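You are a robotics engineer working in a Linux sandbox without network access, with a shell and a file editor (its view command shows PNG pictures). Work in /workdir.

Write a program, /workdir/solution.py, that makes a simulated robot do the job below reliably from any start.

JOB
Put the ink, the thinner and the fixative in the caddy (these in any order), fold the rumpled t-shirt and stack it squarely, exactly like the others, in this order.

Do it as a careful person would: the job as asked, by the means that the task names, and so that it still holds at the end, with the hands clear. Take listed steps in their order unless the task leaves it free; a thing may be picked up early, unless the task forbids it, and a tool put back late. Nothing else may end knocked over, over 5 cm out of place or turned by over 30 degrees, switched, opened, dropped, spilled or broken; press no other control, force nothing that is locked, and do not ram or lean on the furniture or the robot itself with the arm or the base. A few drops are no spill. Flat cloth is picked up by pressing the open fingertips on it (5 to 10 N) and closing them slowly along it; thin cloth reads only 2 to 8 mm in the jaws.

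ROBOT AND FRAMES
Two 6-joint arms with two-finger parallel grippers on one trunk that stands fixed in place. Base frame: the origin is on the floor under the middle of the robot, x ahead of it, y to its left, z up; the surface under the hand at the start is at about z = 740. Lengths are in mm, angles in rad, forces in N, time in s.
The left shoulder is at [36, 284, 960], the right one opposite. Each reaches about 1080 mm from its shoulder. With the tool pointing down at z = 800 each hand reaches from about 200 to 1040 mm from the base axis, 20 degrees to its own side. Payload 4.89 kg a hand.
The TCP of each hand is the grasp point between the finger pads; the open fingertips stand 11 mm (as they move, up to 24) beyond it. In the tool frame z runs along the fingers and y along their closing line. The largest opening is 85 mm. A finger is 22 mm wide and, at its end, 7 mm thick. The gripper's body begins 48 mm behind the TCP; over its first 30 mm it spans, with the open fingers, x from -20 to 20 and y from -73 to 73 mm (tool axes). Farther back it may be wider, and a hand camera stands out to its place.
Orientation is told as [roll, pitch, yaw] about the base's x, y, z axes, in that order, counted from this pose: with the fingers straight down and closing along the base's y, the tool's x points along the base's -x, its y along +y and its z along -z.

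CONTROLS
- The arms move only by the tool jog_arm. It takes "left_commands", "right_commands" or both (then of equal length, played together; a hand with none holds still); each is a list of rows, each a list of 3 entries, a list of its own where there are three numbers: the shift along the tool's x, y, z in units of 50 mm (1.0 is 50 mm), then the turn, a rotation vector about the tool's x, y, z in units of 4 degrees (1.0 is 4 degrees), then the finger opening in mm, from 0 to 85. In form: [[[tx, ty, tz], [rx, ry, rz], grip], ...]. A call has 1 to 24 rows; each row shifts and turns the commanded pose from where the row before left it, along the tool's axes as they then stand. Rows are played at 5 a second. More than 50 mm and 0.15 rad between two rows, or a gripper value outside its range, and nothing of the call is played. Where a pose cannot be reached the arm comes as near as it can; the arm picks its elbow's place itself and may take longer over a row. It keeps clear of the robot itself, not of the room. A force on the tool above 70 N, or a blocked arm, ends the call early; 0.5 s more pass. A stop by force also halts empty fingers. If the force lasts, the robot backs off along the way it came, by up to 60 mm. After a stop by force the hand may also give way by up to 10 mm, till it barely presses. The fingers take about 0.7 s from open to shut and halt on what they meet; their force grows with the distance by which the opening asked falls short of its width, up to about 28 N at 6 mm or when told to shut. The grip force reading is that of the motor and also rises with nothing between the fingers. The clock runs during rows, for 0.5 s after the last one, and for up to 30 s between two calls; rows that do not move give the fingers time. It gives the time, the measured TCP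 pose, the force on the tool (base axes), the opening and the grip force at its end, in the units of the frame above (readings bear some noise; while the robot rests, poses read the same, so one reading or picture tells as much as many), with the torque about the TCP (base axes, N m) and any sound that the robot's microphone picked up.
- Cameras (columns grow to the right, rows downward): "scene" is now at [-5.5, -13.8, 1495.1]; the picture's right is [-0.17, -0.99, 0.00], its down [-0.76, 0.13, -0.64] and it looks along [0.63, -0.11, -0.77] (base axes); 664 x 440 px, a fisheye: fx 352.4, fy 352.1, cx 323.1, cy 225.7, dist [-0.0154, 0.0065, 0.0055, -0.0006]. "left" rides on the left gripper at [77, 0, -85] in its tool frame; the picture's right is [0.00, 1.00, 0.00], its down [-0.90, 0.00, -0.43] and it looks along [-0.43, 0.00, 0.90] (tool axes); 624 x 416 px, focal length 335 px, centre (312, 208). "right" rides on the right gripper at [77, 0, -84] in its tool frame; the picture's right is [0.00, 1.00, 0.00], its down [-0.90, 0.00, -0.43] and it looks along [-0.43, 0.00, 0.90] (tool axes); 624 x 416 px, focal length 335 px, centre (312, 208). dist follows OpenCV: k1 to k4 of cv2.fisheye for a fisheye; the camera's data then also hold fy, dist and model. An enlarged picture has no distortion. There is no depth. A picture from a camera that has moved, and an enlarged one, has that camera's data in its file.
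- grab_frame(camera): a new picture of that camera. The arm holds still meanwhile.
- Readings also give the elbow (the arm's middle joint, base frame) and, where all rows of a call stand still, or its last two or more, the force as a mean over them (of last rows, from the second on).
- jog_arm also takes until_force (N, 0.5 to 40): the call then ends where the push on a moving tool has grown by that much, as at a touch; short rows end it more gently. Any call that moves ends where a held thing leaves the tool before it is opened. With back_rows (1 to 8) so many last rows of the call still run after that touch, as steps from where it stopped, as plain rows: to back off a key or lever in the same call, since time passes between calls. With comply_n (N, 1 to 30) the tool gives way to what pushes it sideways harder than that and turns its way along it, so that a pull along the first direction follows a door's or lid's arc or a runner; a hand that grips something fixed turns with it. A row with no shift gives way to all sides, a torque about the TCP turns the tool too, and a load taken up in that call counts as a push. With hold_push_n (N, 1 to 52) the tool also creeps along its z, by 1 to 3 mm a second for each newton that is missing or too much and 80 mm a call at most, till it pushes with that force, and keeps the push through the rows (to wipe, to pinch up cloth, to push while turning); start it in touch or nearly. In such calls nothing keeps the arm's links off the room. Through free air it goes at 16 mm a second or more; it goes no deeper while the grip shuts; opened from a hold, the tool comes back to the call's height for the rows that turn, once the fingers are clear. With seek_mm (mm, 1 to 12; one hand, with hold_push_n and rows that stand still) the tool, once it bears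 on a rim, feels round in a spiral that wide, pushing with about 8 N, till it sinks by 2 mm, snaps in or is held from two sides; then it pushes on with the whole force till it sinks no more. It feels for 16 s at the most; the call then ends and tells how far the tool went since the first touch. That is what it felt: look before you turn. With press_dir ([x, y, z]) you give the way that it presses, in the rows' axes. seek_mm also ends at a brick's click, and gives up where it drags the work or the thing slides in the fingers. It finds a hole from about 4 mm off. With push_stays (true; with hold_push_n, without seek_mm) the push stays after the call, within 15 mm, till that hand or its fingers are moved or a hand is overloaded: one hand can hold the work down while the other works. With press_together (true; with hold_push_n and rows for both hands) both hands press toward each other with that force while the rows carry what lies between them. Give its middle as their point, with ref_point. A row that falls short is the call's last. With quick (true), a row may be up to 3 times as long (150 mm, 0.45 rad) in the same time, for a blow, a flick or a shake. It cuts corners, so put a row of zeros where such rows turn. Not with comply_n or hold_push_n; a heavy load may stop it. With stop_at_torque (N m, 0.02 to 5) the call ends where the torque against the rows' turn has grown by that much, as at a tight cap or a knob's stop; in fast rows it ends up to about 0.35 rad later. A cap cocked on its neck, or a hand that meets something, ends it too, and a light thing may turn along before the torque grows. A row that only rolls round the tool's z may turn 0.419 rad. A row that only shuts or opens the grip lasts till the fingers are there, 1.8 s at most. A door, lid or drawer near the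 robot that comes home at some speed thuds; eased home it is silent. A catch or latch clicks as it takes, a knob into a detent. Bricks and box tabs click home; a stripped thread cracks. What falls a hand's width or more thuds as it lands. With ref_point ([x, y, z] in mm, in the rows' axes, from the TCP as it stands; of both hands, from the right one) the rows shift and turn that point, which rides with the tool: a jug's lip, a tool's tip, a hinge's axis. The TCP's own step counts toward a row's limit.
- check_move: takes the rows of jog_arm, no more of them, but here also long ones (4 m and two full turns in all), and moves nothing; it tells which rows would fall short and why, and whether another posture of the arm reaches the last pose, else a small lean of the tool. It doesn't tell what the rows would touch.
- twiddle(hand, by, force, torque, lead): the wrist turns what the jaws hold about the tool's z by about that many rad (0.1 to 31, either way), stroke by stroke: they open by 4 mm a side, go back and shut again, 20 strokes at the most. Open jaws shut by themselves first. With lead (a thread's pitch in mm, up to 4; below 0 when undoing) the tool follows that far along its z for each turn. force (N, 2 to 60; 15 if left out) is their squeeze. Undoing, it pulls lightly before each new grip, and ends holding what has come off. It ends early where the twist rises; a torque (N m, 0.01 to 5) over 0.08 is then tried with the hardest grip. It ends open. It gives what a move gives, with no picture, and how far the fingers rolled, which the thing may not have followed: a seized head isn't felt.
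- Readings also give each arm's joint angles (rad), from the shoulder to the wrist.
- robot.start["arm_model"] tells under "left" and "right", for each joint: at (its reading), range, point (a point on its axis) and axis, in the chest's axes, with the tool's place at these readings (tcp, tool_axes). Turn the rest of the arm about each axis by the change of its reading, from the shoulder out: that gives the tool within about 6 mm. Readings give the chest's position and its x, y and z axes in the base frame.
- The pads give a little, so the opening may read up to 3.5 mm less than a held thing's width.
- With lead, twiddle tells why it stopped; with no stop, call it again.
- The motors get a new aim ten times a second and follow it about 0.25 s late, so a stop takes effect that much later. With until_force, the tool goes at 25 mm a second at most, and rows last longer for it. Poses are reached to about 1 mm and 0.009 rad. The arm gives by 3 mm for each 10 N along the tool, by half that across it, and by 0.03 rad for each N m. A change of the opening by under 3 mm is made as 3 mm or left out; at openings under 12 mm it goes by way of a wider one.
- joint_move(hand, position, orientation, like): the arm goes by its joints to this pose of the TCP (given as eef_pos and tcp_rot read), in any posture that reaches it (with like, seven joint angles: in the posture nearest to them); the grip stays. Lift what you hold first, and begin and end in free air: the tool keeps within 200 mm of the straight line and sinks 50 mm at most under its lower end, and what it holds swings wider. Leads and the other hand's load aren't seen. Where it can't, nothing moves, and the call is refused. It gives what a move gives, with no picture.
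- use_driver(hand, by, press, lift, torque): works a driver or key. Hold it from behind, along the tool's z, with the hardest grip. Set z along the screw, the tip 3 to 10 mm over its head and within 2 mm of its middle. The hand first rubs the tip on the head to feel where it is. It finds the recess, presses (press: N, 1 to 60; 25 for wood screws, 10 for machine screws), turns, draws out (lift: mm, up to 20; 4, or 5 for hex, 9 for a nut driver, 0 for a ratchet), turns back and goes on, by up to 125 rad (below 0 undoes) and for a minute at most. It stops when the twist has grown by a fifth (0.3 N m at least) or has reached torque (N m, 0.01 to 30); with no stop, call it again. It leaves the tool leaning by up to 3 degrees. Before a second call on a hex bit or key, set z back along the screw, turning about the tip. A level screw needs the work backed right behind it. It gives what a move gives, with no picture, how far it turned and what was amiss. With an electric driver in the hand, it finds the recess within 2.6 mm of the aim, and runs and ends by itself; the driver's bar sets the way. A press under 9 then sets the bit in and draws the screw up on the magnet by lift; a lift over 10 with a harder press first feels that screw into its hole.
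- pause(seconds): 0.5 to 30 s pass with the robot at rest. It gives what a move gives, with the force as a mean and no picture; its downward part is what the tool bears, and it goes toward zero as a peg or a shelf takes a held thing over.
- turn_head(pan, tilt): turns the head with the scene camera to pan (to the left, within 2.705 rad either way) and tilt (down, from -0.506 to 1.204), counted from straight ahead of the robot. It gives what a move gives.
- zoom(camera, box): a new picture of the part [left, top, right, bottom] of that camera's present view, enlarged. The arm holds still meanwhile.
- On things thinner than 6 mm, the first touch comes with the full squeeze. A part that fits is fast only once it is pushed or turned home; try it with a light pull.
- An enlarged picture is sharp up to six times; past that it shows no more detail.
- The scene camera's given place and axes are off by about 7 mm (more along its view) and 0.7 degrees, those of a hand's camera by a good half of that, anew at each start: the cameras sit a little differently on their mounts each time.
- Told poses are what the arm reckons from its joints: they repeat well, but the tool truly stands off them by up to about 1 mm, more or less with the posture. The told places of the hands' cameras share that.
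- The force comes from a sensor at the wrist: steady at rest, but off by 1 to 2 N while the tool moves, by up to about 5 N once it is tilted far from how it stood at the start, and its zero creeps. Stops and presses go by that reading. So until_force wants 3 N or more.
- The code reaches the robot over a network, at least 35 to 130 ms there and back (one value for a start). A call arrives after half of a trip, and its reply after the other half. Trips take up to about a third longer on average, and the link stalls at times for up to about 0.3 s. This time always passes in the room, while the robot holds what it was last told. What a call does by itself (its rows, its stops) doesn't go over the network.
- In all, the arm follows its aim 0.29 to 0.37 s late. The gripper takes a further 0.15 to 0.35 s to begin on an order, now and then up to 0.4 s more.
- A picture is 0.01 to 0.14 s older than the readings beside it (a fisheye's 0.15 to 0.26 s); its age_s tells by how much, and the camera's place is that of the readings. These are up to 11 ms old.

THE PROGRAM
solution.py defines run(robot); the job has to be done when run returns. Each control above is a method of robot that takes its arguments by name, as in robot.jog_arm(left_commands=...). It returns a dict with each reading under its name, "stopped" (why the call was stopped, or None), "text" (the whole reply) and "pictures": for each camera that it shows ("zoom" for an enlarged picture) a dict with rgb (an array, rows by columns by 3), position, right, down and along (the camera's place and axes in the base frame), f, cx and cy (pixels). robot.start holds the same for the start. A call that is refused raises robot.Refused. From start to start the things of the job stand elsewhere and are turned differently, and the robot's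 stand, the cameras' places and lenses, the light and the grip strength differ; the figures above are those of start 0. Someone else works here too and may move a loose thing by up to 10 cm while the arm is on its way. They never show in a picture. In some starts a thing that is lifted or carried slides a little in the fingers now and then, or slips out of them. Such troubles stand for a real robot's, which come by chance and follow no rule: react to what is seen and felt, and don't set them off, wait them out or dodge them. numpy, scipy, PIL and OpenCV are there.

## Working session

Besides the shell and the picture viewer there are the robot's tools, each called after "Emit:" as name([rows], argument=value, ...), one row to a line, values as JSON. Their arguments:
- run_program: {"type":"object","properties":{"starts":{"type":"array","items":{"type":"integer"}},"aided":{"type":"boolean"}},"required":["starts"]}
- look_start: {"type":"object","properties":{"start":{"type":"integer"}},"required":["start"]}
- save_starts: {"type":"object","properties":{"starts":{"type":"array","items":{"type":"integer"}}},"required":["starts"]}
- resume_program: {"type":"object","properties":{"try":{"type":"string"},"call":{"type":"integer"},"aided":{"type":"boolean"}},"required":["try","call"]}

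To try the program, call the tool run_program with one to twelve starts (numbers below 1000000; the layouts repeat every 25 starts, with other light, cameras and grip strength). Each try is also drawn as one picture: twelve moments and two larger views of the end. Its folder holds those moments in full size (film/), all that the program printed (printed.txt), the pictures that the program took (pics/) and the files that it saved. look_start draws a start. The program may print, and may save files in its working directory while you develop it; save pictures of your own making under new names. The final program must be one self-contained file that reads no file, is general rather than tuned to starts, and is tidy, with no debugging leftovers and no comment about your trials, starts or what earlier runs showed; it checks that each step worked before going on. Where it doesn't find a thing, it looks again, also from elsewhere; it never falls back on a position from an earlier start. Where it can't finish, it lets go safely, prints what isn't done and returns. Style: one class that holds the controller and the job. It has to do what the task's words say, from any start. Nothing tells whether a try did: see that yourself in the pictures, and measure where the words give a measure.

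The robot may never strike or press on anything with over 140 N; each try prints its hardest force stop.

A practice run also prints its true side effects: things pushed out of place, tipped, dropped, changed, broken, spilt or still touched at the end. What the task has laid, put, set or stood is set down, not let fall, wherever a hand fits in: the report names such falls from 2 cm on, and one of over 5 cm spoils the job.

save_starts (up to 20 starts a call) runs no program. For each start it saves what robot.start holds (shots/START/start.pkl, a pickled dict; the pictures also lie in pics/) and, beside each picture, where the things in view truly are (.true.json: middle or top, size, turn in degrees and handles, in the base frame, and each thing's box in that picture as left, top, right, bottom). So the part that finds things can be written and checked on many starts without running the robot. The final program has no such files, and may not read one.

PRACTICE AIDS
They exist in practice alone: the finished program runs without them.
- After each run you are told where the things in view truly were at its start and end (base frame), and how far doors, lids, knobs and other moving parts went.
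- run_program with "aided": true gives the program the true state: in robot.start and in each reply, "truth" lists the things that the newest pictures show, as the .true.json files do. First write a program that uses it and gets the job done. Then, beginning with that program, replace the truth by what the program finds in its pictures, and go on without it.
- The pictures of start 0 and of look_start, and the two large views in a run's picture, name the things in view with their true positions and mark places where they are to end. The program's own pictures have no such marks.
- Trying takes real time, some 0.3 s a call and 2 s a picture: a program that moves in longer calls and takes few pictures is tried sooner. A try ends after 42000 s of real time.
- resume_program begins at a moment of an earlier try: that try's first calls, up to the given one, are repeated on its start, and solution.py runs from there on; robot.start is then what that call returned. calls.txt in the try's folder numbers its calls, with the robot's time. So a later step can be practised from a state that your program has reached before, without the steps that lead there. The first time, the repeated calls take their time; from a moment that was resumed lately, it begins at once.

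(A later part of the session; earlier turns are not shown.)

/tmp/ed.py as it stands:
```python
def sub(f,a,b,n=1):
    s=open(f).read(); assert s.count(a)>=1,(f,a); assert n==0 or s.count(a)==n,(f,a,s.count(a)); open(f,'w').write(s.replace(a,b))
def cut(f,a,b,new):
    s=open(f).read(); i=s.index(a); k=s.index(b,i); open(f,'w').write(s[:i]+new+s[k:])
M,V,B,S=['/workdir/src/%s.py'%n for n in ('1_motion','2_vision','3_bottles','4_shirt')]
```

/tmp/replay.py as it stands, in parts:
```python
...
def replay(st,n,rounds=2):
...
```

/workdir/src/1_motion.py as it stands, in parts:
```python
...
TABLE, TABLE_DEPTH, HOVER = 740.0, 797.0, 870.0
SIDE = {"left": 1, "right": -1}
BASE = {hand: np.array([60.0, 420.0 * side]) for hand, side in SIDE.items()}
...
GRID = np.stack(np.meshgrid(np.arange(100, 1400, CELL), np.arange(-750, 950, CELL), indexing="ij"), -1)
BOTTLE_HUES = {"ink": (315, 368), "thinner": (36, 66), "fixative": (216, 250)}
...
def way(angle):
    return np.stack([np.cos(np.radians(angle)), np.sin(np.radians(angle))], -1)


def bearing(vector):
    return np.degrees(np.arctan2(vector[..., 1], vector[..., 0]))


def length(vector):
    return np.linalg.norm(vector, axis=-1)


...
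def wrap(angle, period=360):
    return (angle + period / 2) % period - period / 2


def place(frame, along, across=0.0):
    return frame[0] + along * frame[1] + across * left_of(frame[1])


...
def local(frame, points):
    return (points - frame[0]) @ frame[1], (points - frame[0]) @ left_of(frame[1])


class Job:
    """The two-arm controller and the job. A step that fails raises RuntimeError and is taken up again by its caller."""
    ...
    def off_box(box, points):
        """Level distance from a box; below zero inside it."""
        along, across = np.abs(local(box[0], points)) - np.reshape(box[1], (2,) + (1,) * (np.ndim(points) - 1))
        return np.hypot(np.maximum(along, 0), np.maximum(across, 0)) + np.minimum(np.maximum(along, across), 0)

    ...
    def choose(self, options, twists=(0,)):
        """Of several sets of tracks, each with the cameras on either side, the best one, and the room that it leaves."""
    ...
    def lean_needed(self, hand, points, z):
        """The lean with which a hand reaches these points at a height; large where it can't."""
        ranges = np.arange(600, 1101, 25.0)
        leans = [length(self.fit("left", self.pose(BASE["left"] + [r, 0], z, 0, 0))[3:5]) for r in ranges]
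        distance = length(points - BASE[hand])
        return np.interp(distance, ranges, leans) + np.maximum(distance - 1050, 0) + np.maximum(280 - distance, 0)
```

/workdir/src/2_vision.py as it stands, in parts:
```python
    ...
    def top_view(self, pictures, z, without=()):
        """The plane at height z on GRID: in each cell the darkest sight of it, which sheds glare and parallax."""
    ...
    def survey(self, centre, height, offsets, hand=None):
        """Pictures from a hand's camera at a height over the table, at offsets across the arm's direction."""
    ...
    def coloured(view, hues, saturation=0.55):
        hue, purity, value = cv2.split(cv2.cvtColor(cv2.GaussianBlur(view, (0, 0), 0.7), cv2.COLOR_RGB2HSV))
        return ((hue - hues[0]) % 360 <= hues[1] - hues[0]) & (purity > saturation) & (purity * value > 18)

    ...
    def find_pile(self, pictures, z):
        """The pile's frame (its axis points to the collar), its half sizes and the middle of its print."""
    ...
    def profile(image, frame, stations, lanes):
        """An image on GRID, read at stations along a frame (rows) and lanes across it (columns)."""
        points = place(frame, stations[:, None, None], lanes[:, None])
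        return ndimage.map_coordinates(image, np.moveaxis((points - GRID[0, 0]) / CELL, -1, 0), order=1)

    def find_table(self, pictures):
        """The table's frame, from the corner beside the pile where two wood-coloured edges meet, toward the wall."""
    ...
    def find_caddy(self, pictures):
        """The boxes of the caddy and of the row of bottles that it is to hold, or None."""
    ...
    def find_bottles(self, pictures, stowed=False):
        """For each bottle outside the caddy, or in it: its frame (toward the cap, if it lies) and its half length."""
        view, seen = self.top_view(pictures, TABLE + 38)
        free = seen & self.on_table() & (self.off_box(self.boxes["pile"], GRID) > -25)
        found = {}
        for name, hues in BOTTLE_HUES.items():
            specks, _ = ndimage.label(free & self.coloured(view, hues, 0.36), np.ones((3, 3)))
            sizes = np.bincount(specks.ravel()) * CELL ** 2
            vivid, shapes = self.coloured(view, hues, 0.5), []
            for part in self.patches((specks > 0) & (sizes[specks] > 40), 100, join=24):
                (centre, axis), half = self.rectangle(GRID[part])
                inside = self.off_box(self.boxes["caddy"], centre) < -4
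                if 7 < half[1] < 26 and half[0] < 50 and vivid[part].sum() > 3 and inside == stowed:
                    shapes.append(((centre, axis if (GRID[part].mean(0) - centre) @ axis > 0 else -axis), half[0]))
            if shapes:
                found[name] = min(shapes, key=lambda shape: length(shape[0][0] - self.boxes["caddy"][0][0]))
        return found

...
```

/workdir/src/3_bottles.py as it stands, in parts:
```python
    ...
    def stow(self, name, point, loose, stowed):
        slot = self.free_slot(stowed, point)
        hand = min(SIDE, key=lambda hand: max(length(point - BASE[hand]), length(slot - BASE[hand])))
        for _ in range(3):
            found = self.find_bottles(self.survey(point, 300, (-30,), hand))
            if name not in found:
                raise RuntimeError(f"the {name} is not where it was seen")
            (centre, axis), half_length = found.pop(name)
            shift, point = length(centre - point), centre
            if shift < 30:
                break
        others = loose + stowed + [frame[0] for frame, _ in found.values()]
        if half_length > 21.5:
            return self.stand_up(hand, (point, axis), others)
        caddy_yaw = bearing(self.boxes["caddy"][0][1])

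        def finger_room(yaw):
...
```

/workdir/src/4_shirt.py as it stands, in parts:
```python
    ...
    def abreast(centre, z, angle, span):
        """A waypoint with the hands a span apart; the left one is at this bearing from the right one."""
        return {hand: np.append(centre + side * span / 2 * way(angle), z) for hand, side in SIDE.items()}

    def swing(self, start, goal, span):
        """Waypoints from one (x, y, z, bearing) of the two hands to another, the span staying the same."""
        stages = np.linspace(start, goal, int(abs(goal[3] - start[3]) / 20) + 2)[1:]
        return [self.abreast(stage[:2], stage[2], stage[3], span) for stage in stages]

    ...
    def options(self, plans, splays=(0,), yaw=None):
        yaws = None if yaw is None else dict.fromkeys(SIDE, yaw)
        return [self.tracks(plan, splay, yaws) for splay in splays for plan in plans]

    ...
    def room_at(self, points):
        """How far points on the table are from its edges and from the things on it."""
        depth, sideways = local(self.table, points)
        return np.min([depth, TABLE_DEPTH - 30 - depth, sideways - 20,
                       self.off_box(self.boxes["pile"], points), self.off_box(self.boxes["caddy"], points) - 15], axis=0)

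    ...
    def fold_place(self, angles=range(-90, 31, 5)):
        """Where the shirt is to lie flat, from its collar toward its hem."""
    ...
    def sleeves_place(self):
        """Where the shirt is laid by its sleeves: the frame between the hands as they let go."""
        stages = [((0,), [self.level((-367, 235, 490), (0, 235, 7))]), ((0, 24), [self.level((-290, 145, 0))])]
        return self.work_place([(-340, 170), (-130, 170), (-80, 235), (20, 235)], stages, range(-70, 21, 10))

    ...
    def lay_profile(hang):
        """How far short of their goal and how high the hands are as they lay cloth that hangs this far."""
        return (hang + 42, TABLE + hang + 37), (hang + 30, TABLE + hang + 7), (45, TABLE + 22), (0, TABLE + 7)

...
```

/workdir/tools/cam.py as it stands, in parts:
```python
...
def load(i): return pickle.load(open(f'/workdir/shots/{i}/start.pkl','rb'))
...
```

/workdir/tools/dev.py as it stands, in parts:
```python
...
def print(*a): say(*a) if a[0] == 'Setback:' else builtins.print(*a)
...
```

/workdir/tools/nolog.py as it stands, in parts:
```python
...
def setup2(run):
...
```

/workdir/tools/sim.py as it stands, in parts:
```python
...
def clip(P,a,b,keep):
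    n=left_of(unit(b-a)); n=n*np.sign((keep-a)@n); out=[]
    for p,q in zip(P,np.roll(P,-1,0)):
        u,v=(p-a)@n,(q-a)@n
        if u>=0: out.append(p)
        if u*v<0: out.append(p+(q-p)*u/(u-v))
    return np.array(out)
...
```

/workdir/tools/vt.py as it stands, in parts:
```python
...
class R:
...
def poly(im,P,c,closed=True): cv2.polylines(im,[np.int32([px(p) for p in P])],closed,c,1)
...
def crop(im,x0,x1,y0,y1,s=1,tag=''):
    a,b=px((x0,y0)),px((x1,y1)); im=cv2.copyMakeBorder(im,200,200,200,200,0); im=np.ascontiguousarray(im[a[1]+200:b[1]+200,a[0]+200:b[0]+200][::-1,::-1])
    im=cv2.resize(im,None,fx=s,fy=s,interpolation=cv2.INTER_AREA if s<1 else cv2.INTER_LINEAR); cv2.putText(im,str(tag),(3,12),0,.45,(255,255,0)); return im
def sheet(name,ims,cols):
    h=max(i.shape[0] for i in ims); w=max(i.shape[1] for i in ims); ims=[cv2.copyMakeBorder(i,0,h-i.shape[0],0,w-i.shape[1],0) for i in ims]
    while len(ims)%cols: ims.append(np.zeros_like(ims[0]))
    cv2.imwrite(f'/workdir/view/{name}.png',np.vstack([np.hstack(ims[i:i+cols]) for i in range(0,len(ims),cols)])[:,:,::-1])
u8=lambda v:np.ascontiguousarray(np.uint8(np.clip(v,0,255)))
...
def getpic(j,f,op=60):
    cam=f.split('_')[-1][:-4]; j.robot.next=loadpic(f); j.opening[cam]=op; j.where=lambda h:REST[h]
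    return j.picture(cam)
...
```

```bash
cd /workdir; cp -r src /tmp/src_019; cat tools/sim.py | cut -c1-220; cat tools/simall.sh
```

```text
"""fake robot: python3 tools/sim.py [-v] STARTS   (toy renderer and toy cloth; checks rows, reach, gaps, code paths)"""
import os,sys
exec(open('/workdir/tools/vt.py').read()); os.chdir('/tmp')
G={}; exec(open('/workdir/exp/base.py').read(),G); ik,rpy,links,gap=G['ik'],G['rpy'],G['links'],G['gap']
V='-v' in sys.argv
HEAP=np.array([(78,-100),(122,-23),(95,40),(40,85),(-30,80),(-100,82),(-85,35),(-110,-10),(-60,-70),(10,-75)],float)
SLV=np.array([(15,222),(-50,195),(-45,160),(-290,152),(-290,-152),(-65,-160),(-45,-225),(15,-215)],float)
FLAT=np.vstack([SHIRT,(SHIRT*[1,-1])[::-1]])
def put(frame,P): return np.array([place(frame,a,b) for a,b in P])
def clip(P,a,b,keep):
    n=left_of(unit(b-a)); n=n*np.sign((keep-a)@n); out=[]
    for p,q in zip(P,np.roll(P,-1,0)):
        u,v=(p-a)@n,(q-a)@n
        if u>=0: out.append(p)
        if u*v<0: out.append(p+(q-p)*u/(u-v))
    return np.array(out)
class F:
    class Refused(Exception): pass
    def __init__(s,i):
        s.start=load(i); s.r={k:v for k,v in s.start.items() if k!='pictures'}; T=truth(i); s.n=0; s.head=(0,.9); s.pics=0; s.active=0
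        p=T.get('folded white t-shirt') or dict(centre={6:[345,-70],14:[400,-170],16:[410,-240],22:[370,-60]}.get(i%25,[392,-210]),yaw=-90)
        if i%25==12: p=dict(centre=[370,-160],yaw=-90)
        s.pile=(np.array(p['centre'][:2],float),way(p['yaw']+90)); s.cad=(np.array(T['caddy']['centre'][:2]),way(T['caddy']['yaw']))
        ax=way(-45. if i%25 in(2,21,23) else 0.); s.tab=(s.pile[0]-145*ax-150*left_of(ax),ax); s.bot={n:np.array(T[n]['centre'][:2]) for n in BOTTLE_HUES}
        o=T['painted t-shirt']; c=np.array(o['centre'][:2]); s.cloth=put((c,unit(np.array(o['neck'][:2])-c)),HEAP); s.st='heap'; s.held={}; s.top=0; s.worst=999; s.lean=0; s.room=999
    def tip(s,h): return np.array(s.r[h+'_eef_pos'])+24*rpy(s.r[h+'_tcp_rot'])[:,2]
    def turn_head(s,pan,tilt): s.head=(pan,tilt); return dict(s.r,stopped=None)
    def grab_frame(s,camera):
        s.pics+=1
        if camera=='scene':
            p,t=s.head; al=np.array([np.cos(p)*np.cos(t),np.sin(p)*np.cos(t),-np.sin(t)]); ri=np.array([np.sin(p),-np.cos(p),0]); P=dict(position=np.array([-5,-14,1495.]),right=ri,along=al,down=np.cross(al,ri),f=300,cx=3
        else:
            Rm=rpy(s.r[camera+'_tcp_rot']); P=dict(position=np.array(s.r[camera+'_eef_pos'])+Rm@[77,0,-85],right=Rm@[0,1,0],down=Rm@[-.902,0,-.432],along=Rm@[-.432,0,.902],f=335,cx=312,cy=208); im=np.full((416,624,3),170
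        def draw(pts,zs,col):
            Q=np.array([[*q,z] for z in zs for q in pts]); c,r,d=Job.project(P,Q)
            if d.min()<20: return
            uv=np.int32(np.stack([c,r],1)*8); cv2.fillPoly(im,[cv2.convexHull(uv) if len(zs)>1 else uv],col,cv2.LINE_AA,3)
        rect=lambda f,a0,a1,b0,b1:put(f,[(a0,b0),(a1,b0),(a1,b1),(a0,b1)])
        for a in range(-200,800,100):
            for b in range(-200,1600,100): draw(rect(s.tab,a-3,a+(103 if a<700 else 100),b-3,b+103),[740],(110,110,110) if a>=0 and b>=0 else (90,90,90))
        for b in range(0,1400,100): draw(rect(s.tab,-3,3,b,b+100),[740],(170,120,70))
        for a in range(0,800,100): draw(rect(s.tab,a,a+100,-3,3),[740],(170,120,70))
        if s.cloth is not None: draw(s.cloth,[746],(210,210,210))
        draw(rect(s.pile,-107,107,-91,91),[760,778],(215,215,215)); t=np.arange(0,181,15.)
        draw(put(s.pile,way(t-90)*56-[11,0]),[778],(240,110,130)); draw(put(s.pile,way(t+90)*52-[11,0]),[778],(60,110,220))
        draw(rect(s.cad,-80,80,-37,37),[740,775],(20,80,120))
        for n,col in zip(BOTTLE_HUES,((200,25,85),(200,165,20),(20,65,190))):
            if n not in s.held.values(): draw(s.bot[n]+15*way(np.arange(0,360,20.)),[765,795],col); draw(s.bot[n]+9*way(np.arange(0,360,20.)),[795,814],(30,30,30))
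        return {'pictures':{camera:dict(P,rgb=im)}}
    def jog_arm(s,**k):
        r=s.r=dict(s.r,stopped=None); s.n+=1; H=[h for h in SIDE if h+'_commands' in k]; n=len(k[H[0]+'_commands']); assert 0<n<=24 and all(len(k[h+'_commands'])==n for h in H); bad=set(); t0=r['clock']
        if 'until_force' in k and len(H)==2:
            k=dict(k,**{h+'_commands':[[np.array(t)/8,np.array(w)/8,g] for t,w,g in k[h+'_commands'] for _ in range(8)] for h in H}); n*=8
        for i in range(n):
            for h in H:
                t,w,g=k[h+'_commands'][i]; assert np.linalg.norm(t)<=1 and np.linalg.norm(w)*np.radians(4)<=.15 and 0<=g<=85,(t,w,g)
                Rm=rpy(r[h+'_tcp_rot']); p=np.array(r[h+'_eef_pos'])+Rm@np.array(t)*50; Rm=Rm@Rotation.from_rotvec(np.array(w)*np.radians(4)).as_matrix(); q,sp=ik(h,p,Rm)
                jump=abs(q[6]-r[h+'_joint angles'][6])
                if (sp<3 or abs(q[6])>3.03 or jump>1 or q[3]>2.85 or not .25<q[5]<2.9) and h not in bad: bad.add(h); print('   !! call',s.n,h,'reach',p,round(sp),q,s.st)
                r[h+'_eef_pos']=p.round(1).tolist(); r[h+'_tcp_rot']=Rotation.from_matrix(Rm@DOWN).as_euler('xyz').round(3).tolist(); r[h+'_joint angles']=q.tolist()
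                tp=s.tip(h)
                if tp[2]<760: s.lean=max(s.lean,np.degrees(np.arccos(min(1,-Rm[2,2]))))
                if g==0 and h not in s.held and r[h+'_gripper_width']>0:
                    b=[m for m in s.bot if length(s.bot[m]-tp[:2])<9 and tp[2]<790]
                    if b: s.held[h]=b[0]
                    elif tp[2]<765 and cv2.pointPolygonTest(np.float32(s.cloth),tuple(tp[:2]),True)>3: s.held[h]='cloth'; s.__dict__.setdefault('p0',{})[h]=tp[:2]; s.top=0
                r[h+'_gripper_width']=g if g or h not in s.held else 3. if s.held[h]=='cloth' else 29.6
                if h in s.held: s.top=max(s.top,tp[2])
            r['clock']=round(r['clock']+(.2 if 'until_force' not in k else max(.2,np.linalg.norm(t)*2)),1)
            rel={h:s.held.pop(h) for h in H if h in s.held and k[h+'_commands'][i][2]>0}
            if rel: s.release(rel)
            gg=gap(*[links(h,r[h+'_eef_pos'],rpy(r[h+'_tcp_rot'])) for h in SIDE])
            if gg<s.worst:
                import inspect; s.worst=gg; s.at=('/'.join(f.function for f in inspect.stack(0)[2:7][::-1]),i,n,[s.tip(h).round() for h in SIDE])
            if 'until_force' in k and len(s.held)==2 and length(s.tip('left')-s.tip('right'))>(440 if s.st=='heap' else 310): r['stopped']='touch'; break
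        r['clock']=round(r['clock']+.6+(1 if not any(np.any(x[0]) for h in H for x in k[h+'_commands']) else 0),1)
        if 'cloth' in s.held.values(): s.active+=r['clock']-t0
        return r
    def release(s,rel):
        e={h:s.tip(h)[:2] for h in rel}
        for h,m in rel.items():
            if m!='cloth': s.bot[m]=e[h]; return
        if V: print('   release',s.st,e,round(s.top),s.r['clock'])
        if len(e)==1 and s.st in('flat','folding'):
            h=next(iter(e)); m=(e[h]+s.p0[h])/2; ax=s.lay2[1]; s.ones=getattr(s,'ones',0)+1; a,b=local(s.lay2,m); sg=np.sign(b)
            P=np.vstack([np.linspace(p,q,12)[:-1] for p,q in zip(s.cloth,np.roll(s.cloth,-1,0))]) if len(s.cloth)<200 else s.cloth
            A,B=local(s.lay2,P); lim=abs(b)-7+1.2*np.maximum(np.abs(A-a)-90,0) if a>-150 else abs(b)-5+0*A; s.cloth=place(s.lay2,A[:,None],(sg*np.minimum(sg*B,lim))[:,None]); s.st='folding'; return
        if len(e)==1:
            h=next(iter(e)); i=np.argmin(length(s.cloth-s.p0[h])); s.cloth[i]+=e[h]-s.p0[h]; return
        f=((e['left']+e['right'])/2,-left_of(unit(e['left']-e['right'])))
        if s.st=='heap': s.st,s.cloth='sleeves',put(f,SLV); s.lay1=f
        elif s.st=='sleeves': s.st,s.cloth='flat',put(f,FLAT-[428,0]); s.collar=place(f,-410); s.lay2=f
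        elif s.top>950: s.st,s.cloth='done',None; s.end=np.array(local(s.pile,f[0])),wrap(bearing(f[1])-bearing(s.pile[1]))
        else: s.cloth=clip(s.cloth,*[(e[h]+s.p0[h])/2+10*unit(e[h]-s.p0[h]) for h in SIDE],s.collar); s.st='folding'
class J(Job):
    def pull_taut(s,stage):
        if V:
            goal=s.abreast(np.array(stage[:2]),stage[2],stage[3],540); B=[s.body(h,s.fit(h,np.append(goal[h],s.where(h)[3:]))) for h in SIDE]
            print('   taut',np.round(stage),[s.where(h).round() for h in SIDE],s.gap(*B),[s.wall_room(b) for b in B])
        return super().pull_taut(stage)
    def collar_lane(s,frame):
        return local(frame,place(s.robot.lay2,-428))[1]
    def collar_offset(s,a,b):
        r=super().collar_offset(a,b); s.looks=getattr(s,'looks',0)+1
        if s.looks==1:
            P=np.array([[*place(s.pile[0],u,v),805] for u in range(-35,75,5) for v in range(-55,56,5) if np.hypot(u-17,v)<56]); c,w,_=s.project(b,P); hid=np.zeros(len(P),bool)
            for h in SIDE:
                B=s.body(h,s.where(h))[:-10]
                for cc,rr,d,rad in zip(*s.project(b,B[:,:3]),B[:,3]):
                    if d>100: hid|=np.hypot(c-cc,w-rr)<b['f']*rad/d
            print('   visible %.2f'%(1-hid.mean()),'pile',s.pile[0][0].round(),'offset',np.round(r), 'lean',s.where('left')[3:6].round(),s.where('right')[3:6].round())
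        return [(-20,20),(15,-15),(0,0)][min(s.looks-1,2)]
    def demand(s,e,l,c):
        if V: print('   demand',c,np.abs(e).max())
        return super().demand(e,l,c)
    def survey(s,*a,**k):
        r=super().survey(*a,**k)
        if V: print('   survey',a,[p['position'] for p in r])
        return r
    def best_tracks(s,options,*A):
        try: t=super().best_tracks(options,*A)
        except RuntimeError:
            for o in options[:1+2*V]:
                B={h:[s.body(h,s.fit(h,p)) for p in o[h]] for h in o}; print('    gaps',[round(s.gap(a,b)) for a,b in zip(*B.values())] if len(o)==2 else '',[[round(s.headroom(b)) for b in B[h]] for h in o])
            if V: print(np.hstack([[s.fit(h,p)[:6] for p in options[0][h]] for h in o]).round())
            raise
        pass; B={h:[s.body(h,s.fit(h,p)) for p in t[h]] for h in t}
        room=min([s.headroom(b) for h in t for b in B[h]]+([s.gap(a,b) for a,b in zip(*B.values())] if len(t)==2 else [])); un=[round(max(abs(s.fit(h,p)[5]-p[5]) for p in t[h])) for h in t]
        if V or room<15 or max(un)>20: print('   plan',s.robot.st,'room',round(room),'unwound',un,{h:t[h][0].round() for h in t} if V else '')
        return t
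    def recover(s,e):
        import traceback; print('   ',e,[f.name for f in traceback.extract_tb(e.__traceback__)],s.robot.st); s.fails=getattr(s,'fails',0)+1
        if s.fails>0: raise TimeoutError()
        super().recover(e)
for i in [int(a) for a in sys.argv[1:] if a!='-v']:
    f=F(i); t0=time.process_time(); J(f).run(); g=lambda n:getattr(f,n,None)
    print(i,f.st,'ones',g('ones'),'calls',f.n,'pics',f.pics,'clock',f.r['clock'],'held',round(f.active),'gap',round(f.worst),'lean',round(f.lean),'cpu',round(time.process_time()-t0),'lay1',g('lay1') and (f.lay1[0].round(
    if f.worst<20: print('      worst',f.at)
export OMP_NUM_THREADS=1 OPENBLAS_NUM_THREADS=1; cd /workdir
python3 tools/sim.py $(seq 0 12) > /tmp/simA.txt 2>&1 & python3 tools/sim.py $(seq 13 24) > /tmp/simB.txt 2>&1; wait; cat /tmp/simA.txt /tmp/simB.txt | sed 's/array//g' | cut -c1-260
```

```bash
cd /workdir; python3 - <<'E'
exec(open('/tmp/ed.py').read())
sub(V,'''        found = {}
        for name, hues in BOTTLE_HUES.items():
            specks, _ = ndimage.label(free & self.coloured(view, hues, 0.36), np.ones((3, 3)))
''','''        value = cv2.blur(view.max(2), (3, 3))
        glaring = (value > 220) & (self.off_box(self.boxes["caddy"], GRID) > 10)
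        found = {}
        for name, hues in BOTTLE_HUES.items():
            tinted = self.coloured(view, hues, 0.36) | glaring & self.coloured(view, (hues[0] - 14, hues[1]), 0.24)
            specks, _ = ndimage.label(free & tinted, np.ones((3, 3)))
''')
sub(V,'''                    shapes.append(((centre, axis if (GRID[part].mean(0) - centre) @ axis > 0 else -axis), half[0]))
''','''                    ends = np.outer((1, -1), half[0] + np.array([6, 9, 12])).ravel()
                    ahead, behind = self.profile(value, (centre, axis), ends, np.arange(-6, 7, 3)).reshape(2, -1).mean(1)
                    shapes.append(((centre, axis if ahead < behind else -axis), half[0]))
''')
sub(V,'''"""For each bottle outside the caddy, or in it: its frame (toward the cap, if it lies) and its half length."""''',
'''"""For each bottle outside the caddy, or in it: its frame (toward the dark cap, if it lies) and its half length."""''')
E
cat > /tmp/cmpb.py <<'E'
exec(open('/workdir/tools/nolog.py').read())
import os
O={}; exec(''.join(open(f).read() for f in sorted(glob.glob('/tmp/src_019/[0-9]*.py'))),O)
ims=[]; N=0
for r in sorted(glob.glob('/workdir/runs/01[5-9]_start*')):
    run=os.path.basename(r); st=int(run.split('start')[1]); j=Job(R(load(st%25)))
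    F=[f for f in sorted(glob.glob(r+'/pics/*.png')) if '/000_' not in f]
    p=[getpic(j,F[0])]; pile=j.find_pile(p,TABLE+35); j.boxes['pile']=pile[0],pile[1]+8,TABLE+45; j.find_table(p); j.boxes.update(j.find_caddy(p))
    for f in F:
        z=json.load(open(f[:-4]+'.json'))['position'][2]
        if 'scene' in f or z>1175: continue
        p=[getpic(j,f)]
        if z>1120:
            c=j.find_caddy(p); c and j.boxes.update(c); continue
        a=O['Job'].find_bottles(j,p); b=j.find_bottles(p); N+=1
        for name in set(a)|set(b):
            q=(b.get(name) or a[name])[0][0]
            if length(q-p[0]['position'][:2])>70: continue
            lying=name in b and b[name][1]>21.5
            diff=name not in a or name not in b or length(a[name][0][0]-b[name][0][0])>1.5
            if diff or lying:
                print(run,os.path.basename(f),name,[x.get(name) and (x[name][0][0].round().tolist(),round(float(x[name][1]))) for x in (a,b)], 'flip' if lying and name in a and a[name][0][1]@b[name][0][1]<0 else '')
                im=u8(j.top_view(p,TABLE+38)[0])
                if name in b: poly(im,[q,q+(30 if lying else 1)*b[name][0][1]],(0,255,0),False)
                ims.append(crop(im,q[0]-55,q[0]+55,q[1]-55,q[1]+55,3,st))
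print(N); sheet('b247',ims,10)
E
python3 /tmp/cmpb.py
```

```text
015_start125 027_right.png thinner [([567.0, -71.0], 29), ([567.0, -71.0], 29)] 
015_start125 035_right.png thinner [([567.0, -70.0], 29), ([567.0, -70.0], 29)] 
015_start125 043_right.png thinner [([567.0, -71.0], 29), ([567.0, -71.0], 29)] 
015_start125 051_right.png thinner [([567.0, -71.0], 29), ([567.0, -71.0], 29)] 
015_start125 060_right.png thinner [([567.0, -71.0], 29), ([567.0, -71.0], 29)] 
015_start125 068_right.png thinner [([568.0, -71.0], 29), ([568.0, -71.0], 29)] 
015_start125 076_right.png thinner [([567.0, -71.0], 29), ([567.0, -71.0], 29)] 
015_start125 083_right.png thinner [([567.0, -71.0], 29), ([567.0, -71.0], 29)] 
015_start125 091_right.png thinner [([567.0, -71.0], 29), ([567.0, -71.0], 29)] 
015_start125 099_right.png thinner [([567.0, -71.0], 29), ([567.0, -71.0], 29)] 
015_start125 107_right.png thinner [([568.0, -71.0], 29), ([568.0, -71.0], 29)] 
015_start126 027_left.png fixative [([677.0, 91.0], 28), ([677.0, 91.0], 28)] 
015_start127 027_right.png thinner [([654.0, -86.0], 29), ([654.0, -86.0], 29)] 
015_start128 027_right.png fixative [([702.0, -37.0], 27), ([702.0, -37.0], 27)] 
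015_start130 027_left.png thinner [([694.0, 45.0], 28), ([694.0, 45.0], 28)] 
015_start130 035_left.png thinner [([693.0, 44.0], 28), ([693.0, 44.0], 28)] 
015_start130 044_left.png thinner [([693.0, 45.0], 28), ([693.0, 45.0], 28)] 
015_start130 053_left.png thinner [([693.0, 45.0], 28), ([693.0, 45.0], 28)] 
015_start130 061_left.png thinner [([693.0, 45.0], 28), ([693.0, 45.0], 28)] 
015_start130 069_left.png thinner [([693.0, 45.0], 28), ([693.0, 45.0], 28)] 
015_start130 078_left.png thinner [([693.0, 44.0], 28), ([693.0, 44.0], 28)] 
015_start130 087_left.png thinner [([693.0, 45.0], 28), ([693.0, 45.0], 28)] 
015_start130 094_left.png thinner [([693.0, 45.0], 28), ([693.0, 45.0], 28)] 
015_start130 102_left.png thinner [([693.0, 45.0], 28), ([693.0, 45.0], 28)] 
015_start130 110_left.png thinner [([694.0, 45.0], 28), ([694.0, 45.0], 28)] 
015_start131 027_left.png fixative [([594.0, 144.0], 29), ([594.0, 144.0], 29)] 
015_start132 048_right.png ink [([849.0, -147.0], 28), ([849.0, -147.0], 28)] 
015_start134 027_right.png thinner [([480.0, 7.0], 29), ([480.0, 7.0], 29)] 
015_start134 041_right.png thinner [([562.0, -32.0], 29), ([562.0, -32.0], 29)] 
015_start134 050_right.png thinner [([562.0, -31.0], 29), ([562.0, -31.0], 29)] 
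015_start134 058_right.png thinner [([562.0, -32.0], 29), ([562.0, -32.0], 29)] 
015_start134 066_right.png thinner [([561.0, -32.0], 29), ([561.0, -32.0], 29)] 
015_start134 075_right.png thinner [([562.0, -33.0], 29), ([562.0, -33.0], 29)] 
015_start134 083_right.png thinner [([562.0, -32.0], 29), ([562.0, -32.0], 29)] 
015_start134 090_right.png thinner [([562.0, -31.0], 28), ([562.0, -31.0], 28)] 
015_start134 098_right.png thinner [([562.0, -31.0], 29), ([562.0, -31.0], 29)] 
015_start134 106_right.png thinner [([562.0, -32.0], 29), ([562.0, -32.0], 29)] 
015_start134 114_right.png thinner [([562.0, -31.0], 29), ([562.0, -31.0], 29)] 
015_start138 027_left.png thinner [([642.0, 151.0], 29), ([642.0, 151.0], 29)] 
015_start138 036_left.png thinner [([640.0, 152.0], 28), ([642.0, 151.0], 29)] 
015_start138 045_left.png thinner [([643.0, 151.0], 29), ([643.0, 151.0], 29)] 
015_start138 054_left.png thinner [([642.0, 151.0], 29), ([642.0, 151.0], 29)] 
015_start138 063_left.png thinner [([640.0, 152.0], 28), ([642.0, 151.0], 29)] 
015_start138 072_left.png thinner [([640.0, 152.0], 28), ([642.0, 151.0], 29)] 
015_start138 080_left.png thinner [([642.0, 151.0], 29), ([642.0, 151.0], 29)] 
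015_start138 088_left.png thinner [([643.0, 151.0], 29), ([643.0, 151.0], 29)] 
015_start138 095_left.png thinner [([640.0, 152.0], 28), ([643.0, 151.0], 29)] 
015_start138 103_left.png thinner [([643.0, 151.0], 29), ([643.0, 151.0], 29)] 
015_start138 111_left.png thinner [([642.0, 152.0], 29), ([642.0, 152.0], 29)] 
015_start141 029_right.png fixative [([677.0, -61.0], 29), ([677.0, -61.0], 29)] 
015_start141 031_right.png fixative [([679.0, -61.0], 29), ([679.0, -61.0], 29)] 
015_start141 040_right.png fixative [([677.0, -61.0], 29), ([677.0, -61.0], 29)] 
015_start141 042_right.png fixative [([679.0, -61.0], 29), ([679.0, -61.0], 29)] 
015_start141 051_right.png fixative [([677.0, -61.0], 29), ([677.0, -61.0], 29)] 
015_start141 053_right.png fixative [([679.0, -61.0], 29), ([679.0, -61.0], 29)] 
015_start141 061_right.png fixative [([676.0, -61.0], 29), ([676.0, -61.0], 29)] 
015_start141 064_right.png fixative [([678.0, -61.0], 29), ([678.0, -61.0], 29)] 
015_start141 072_right.png fixative [([676.0, -61.0], 29), ([676.0, -61.0], 29)] 
015_start141 075_right.png fixative [([678.0, -61.0], 29), ([678.0, -61.0], 29)] 
015_start141 083_right.png fixative [([676.0, -61.0], 29), ([676.0, -61.0], 29)] 
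015_start141 085_right.png fixative [([678.0, -61.0], 29), ([678.0, -61.0], 29)] 
015_start141 093_right.png fixative [([676.0, -61.0], 29), ([676.0, -61.0], 29)] 
015_start141 096_right.png fixative [([679.0, -61.0], 29), ([679.0, -61.0], 29)] 
015_start141 104_right.png fixative [([677.0, -61.0], 29), ([677.0, -61.0], 29)] 
015_start141 106_right.png fixative [([678.0, -61.0], 29), ([678.0, -61.0], 29)] 
015_start141 113_right.png fixative [([677.0, -61.0], 29), ([677.0, -61.0], 29)] 
015_start141 115_right.png fixative [([678.0, -61.0], 29), ([678.0, -61.0], 29)] 
015_start141 123_right.png fixative [([677.0, -61.0], 29), ([677.0, -61.0], 29)] 
015_start141 125_right.png fixative [([678.0, -61.0], 29), ([678.0, -61.0], 29)] 
015_start141 133_right.png fixative [([677.0, -61.0], 29), ([677.0, -61.0], 29)] 
015_start141 135_right.png fixative [([679.0, -61.0], 29), ([679.0, -61.0], 29)] 
015_start145 027_right.png ink [([652.0, -57.0], 28), ([652.0, -57.0], 28)] 
015_start145 035_right.png ink [([651.0, -57.0], 29), ([651.0, -57.0], 29)] 
015_start145 043_right.png ink [([651.0, -57.0], 29), ([651.0, -57.0], 29)] 
015_start145 052_right.png ink [([652.0, -57.0], 29), ([652.0, -57.0], 29)] 
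015_start145 059_right.png ink [([652.0, -57.0], 29), ([652.0, -57.0], 29)] 
015_start145 067_right.png ink [([652.0, -57.0], 29), ([652.0, -57.0], 29)] 
015_start145 075_right.png ink [([652.0, -57.0], 29), ([652.0, -57.0], 29)] 
015_start145 083_right.png ink [([651.0, -56.0], 29), ([651.0, -56.0], 29)] 
015_start145 091_right.png ink [([651.0, -56.0], 28), ([651.0, -56.0], 28)] 
015_start145 099_right.png ink [([651.0, -56.0], 28), ([651.0, -56.0], 28)] 
015_start145 107_right.png ink [([651.0, -57.0], 29), ([651.0, -57.0], 29)] 
016_start150 068_right.png thinner [([529.0, -3.0], 28), ([529.0, -3.0], 28)] 
016_start150 089_right.png thinner [([525.0, 38.0], 29), ([525.0, 38.0], 29)] 
016_start155 068_left.png fixative [([577.0, 23.0], 28), ([577.0, 23.0], 28)] 
016_start155 090_left.png fixative [([610.0, -23.0], 27), ([610.0, -23.0], 27)] 
016_start163 068_left.png thinner [([638.0, 152.0], 29), ([638.0, 152.0], 29)] flip
016_start163 070_left.png thinner [([641.0, 153.0], 28), ([641.0, 153.0], 28)] 
016_start163 093_left.png thinner [([686.0, 193.0], 28), ([686.0, 193.0], 28)] 
016_start166 067_right.png ink [([585.0, -106.0], 28), ([585.0, -106.0], 28)] 
019_start238 084_left.png fixative [([695.0, 318.0], 28), ([695.0, 318.0], 28)] 
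019_start241 066_right.png fixative [([657.0, -26.0], 27), ([657.0, -26.0], 27)] 
019_start241 088_right.png fixative [([718.0, -22.0], 28), ([718.0, -22.0], 28)] 
019_start247 028_left.png fixative [None, ([607.0, 190.0], 15)] 
019_start247 057_left.png fixative [None, ([608.0, 190.0], 16)] 
019_start247 066_left.png fixative [None, ([607.0, 190.0], 15)] 
019_start247 075_left.png fixative [None, ([608.0, 189.0], 15)] 
019_start247 083_left.png fixative [None, ([607.0, 190.0], 15)] 
019_start247 091_left.png fixative [None, ([607.0, 190.0], 15)] 
019_start247 099_left.png fixative [None, ([609.0, 190.0], 15)] 
019_start247 106_left.png fixative [None, ([608.0, 191.0], 15)] 
019_start247 114_left.png fixative [None, ([608.0, 190.0], 15)] 
019_start247 122_left.png fixative [None, ([607.0, 191.0], 15)] 
019_start247 258_left.png fixative [([604.0, 213.0], 28), ([605.0, 215.0], 28)] flip
019_start247 276_left.png fixative [([587.0, 214.0], 18), ([593.0, 211.0], 17)] 
296
```

```bash
cd /workdir; python3 - <<'E'
import cv2
im=cv2.imread('view/b247.png'); h=165; print(im.shape); cv2.imwrite('view/b247.png',im[-3*h:])
E
```

```text
(1815, 1650, 3)
```

View /workdir/view/b247.png

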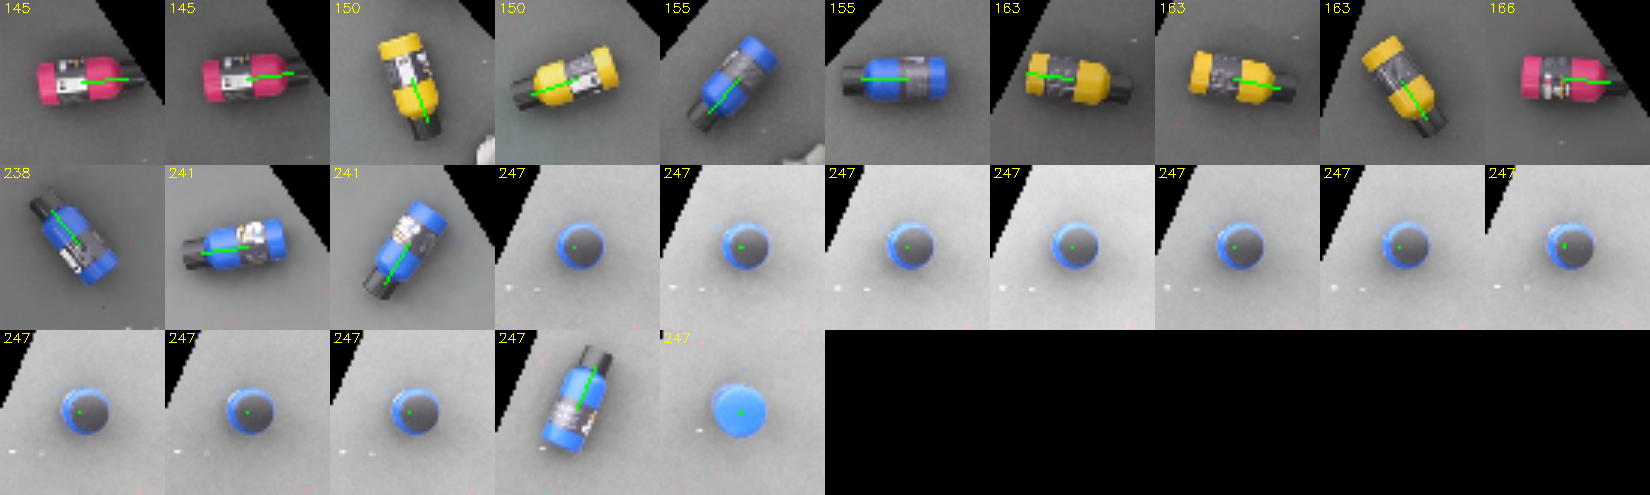

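```bash
cd /workdir; python3 - <<'E'
exec(open('/tmp/ed.py').read())
cut(V,'''                    ends = np.outer((1, -1), half[0]''','''            if shapes:''','''                    shapes.append(((centre, axis if (GRID[part].mean(0) - centre) @ axis > 0 else -axis), half[0]))
''')
sub(V,'toward the dark cap','toward the cap')
sub(V,'''        value = cv2.blur(view.max(2), (3, 3))
        glaring = (value > 220) &''','''        glaring = (cv2.blur(view.max(2), (3, 3)) > 220) &''')
sub(B,'''            found = self.find_bottles(self.survey(point, 300, (-30,), hand))
            if name not in found:
                raise''','''            found = self.find_bottles(self.survey(point, 300, (-30,), hand))
            if name not in found:
                found = self.find_bottles(self.survey(point, 320, (-75,), hand))
            if name not in found:
                raise''')
E
python3 /tmp/cmpb.py | grep -v "^015" | grep "flip\|None\|^[0-9]*$"
```

```text
019_start247 028_left.png fixative [None, ([607.0, 190.0], 15)] 
019_start247 057_left.png fixative [None, ([608.0, 190.0], 16)] 
019_start247 066_left.png fixative [None, ([607.0, 190.0], 15)] 
019_start247 075_left.png fixative [None, ([608.0, 189.0], 15)] 
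019_start247 083_left.png fixative [None, ([607.0, 190.0], 15)] 
019_start247 091_left.png fixative [None, ([607.0, 190.0], 15)] 
019_start247 099_left.png fixative [None, ([609.0, 190.0], 15)] 
019_start247 106_left.png fixative [None, ([608.0, 191.0], 15)] 
019_start247 114_left.png fixative [None, ([608.0, 190.0], 15)] 
019_start247 122_left.png fixative [None, ([607.0, 191.0], 15)] 
019_start247 258_left.png fixative [([604.0, 213.0], 28), ([605.0, 215.0], 28)] flip
296
```

```bash
cd /workdir; cat > /tmp/room.py <<'E'
import sys; exec(open('/tmp/replay.py').read().split("if __name__")[0])
# lift variants on random hem positions in the sleeves place
def variants(j,points,kind):
    centre, span = (points["left"] + points["right"]) / 2, length(points["left"] - points["right"])
    angle = 90 + wrap(bearing(points["left"] - points["right"]) - 90)
    frame, hang = (place(j.fp, 428), j.fp[1]), 440
    top, turned = TABLE + 540, np.clip(angle, 55, 120)
    spots = centre + np.concatenate([radius * way(np.arange(0, 360, 15.0)) for radius in (90, 190)])
    cost = 0.2 * length(spots - place(frame, -hang))
    cost += np.maximum(130 - np.minimum(j.room_at(spots), j.room_at((centre + spots) / 2)), 0)
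    for hand, side in SIDE.items():
        cost += j.lean_needed(hand, spots + side * span / 2 * way(turned), top)
        cost += np.maximum(local(j.table, spots + side * 270 * way(turned))[0] - TABLE_DEPTH + 130, 0)
    stage = [*spots[cost.argmin()], top, turned]
    t2=bearing(frame[1])+90; profile=j.lay_profile(hang)
    laying=j.swing(stage, [*place(frame, -profile[0][0]), stage[2], t2], 290)+[j.abreast(place(frame, -short), z, t2, 290) for short, z in profile]
    def lift(share,rise=110,tilt=0):
        mid=[*centre+share*(stage[:2]-centre),TABLE+rise,angle+share*(turned-angle)]
        first=j.abreast(np.array(mid[:2]),mid[2],mid[3],span)
        for h,s in SIDE.items(): first[h][2]+=s*tilt
        return [j.abreast(centre,TABLE,angle,span),first]+j.swing(mid,stage,span)
    plans={'old':([lift(0)],(0,12,24)),'splay':([lift(0)],(0,12,24,36)),'turn':([lift(0),lift(.5)],(0,12,24)),'turn1':([lift(0),lift(.9)],(0,12,24)),'neg':([lift(0)],(0,12,24,-14))}[kind]
    return j.choose(j.options([p+laying for p in plans[0]],plans[1]),(0,-40,40))[1]
rng=np.random.default_rng(1)
for st in (245,227,238):
    j,G,k=setup2(f'019_start{st}'); j.fp=j.fold_place(); sp=j.sleeves_place(); c0=place(sp,-150); print(st,'sleeves centre',c0.round())
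    out=[]
    for i in range(14):
        c=c0+rng.uniform(-1,1,2)*[100,230]; a=rng.uniform(-45,45); P=[c+145*way(a),c-145*way(a)]
        P=sorted((P,P[::-1]),key=j.awkwardness)[0]; pts=dict(zip(SIDE,P))
        if max(length(pts[h]-BASE[h]) for h in SIDE)>1010: continue
        r=variants(j,pts,'old')
        if r<8: print('  ',np.round(P).tolist(),'old %.0f'%r,{k:round(variants(j,pts,k)) for k in ('splay','turn','turn1','neg')})
        out.append(r)
    print('  n',len(out),'bad',sum(r<3 for r in out))
E
time python3 /tmp/room.py
```

```text
245 sleeves centre [616. 215.]
  n 13 bad 0
227 sleeves centre [848. 112.]
   [[909.0, -4.0], [663.0, -157.0]] old -1 {'splay': -1, 'turn': -1, 'turn1': -1, 'neg': -1}
  n 7 bad 1
238 sleeves centre [612. 390.]
   [[801.0, 445.0], [513.0, 476.0]] old -17 {'splay': -17, 'turn': 13, 'turn1': 13, 'neg': 8}
   [[741.0, 456.0], [452.0, 476.0]] old -16 {'splay': -16, 'turn': 7, 'turn1': 26, 'neg': 8}
  n 11 bad 2
real	0m31.555s
user	0m31.509s
sys	0m0.332s
```

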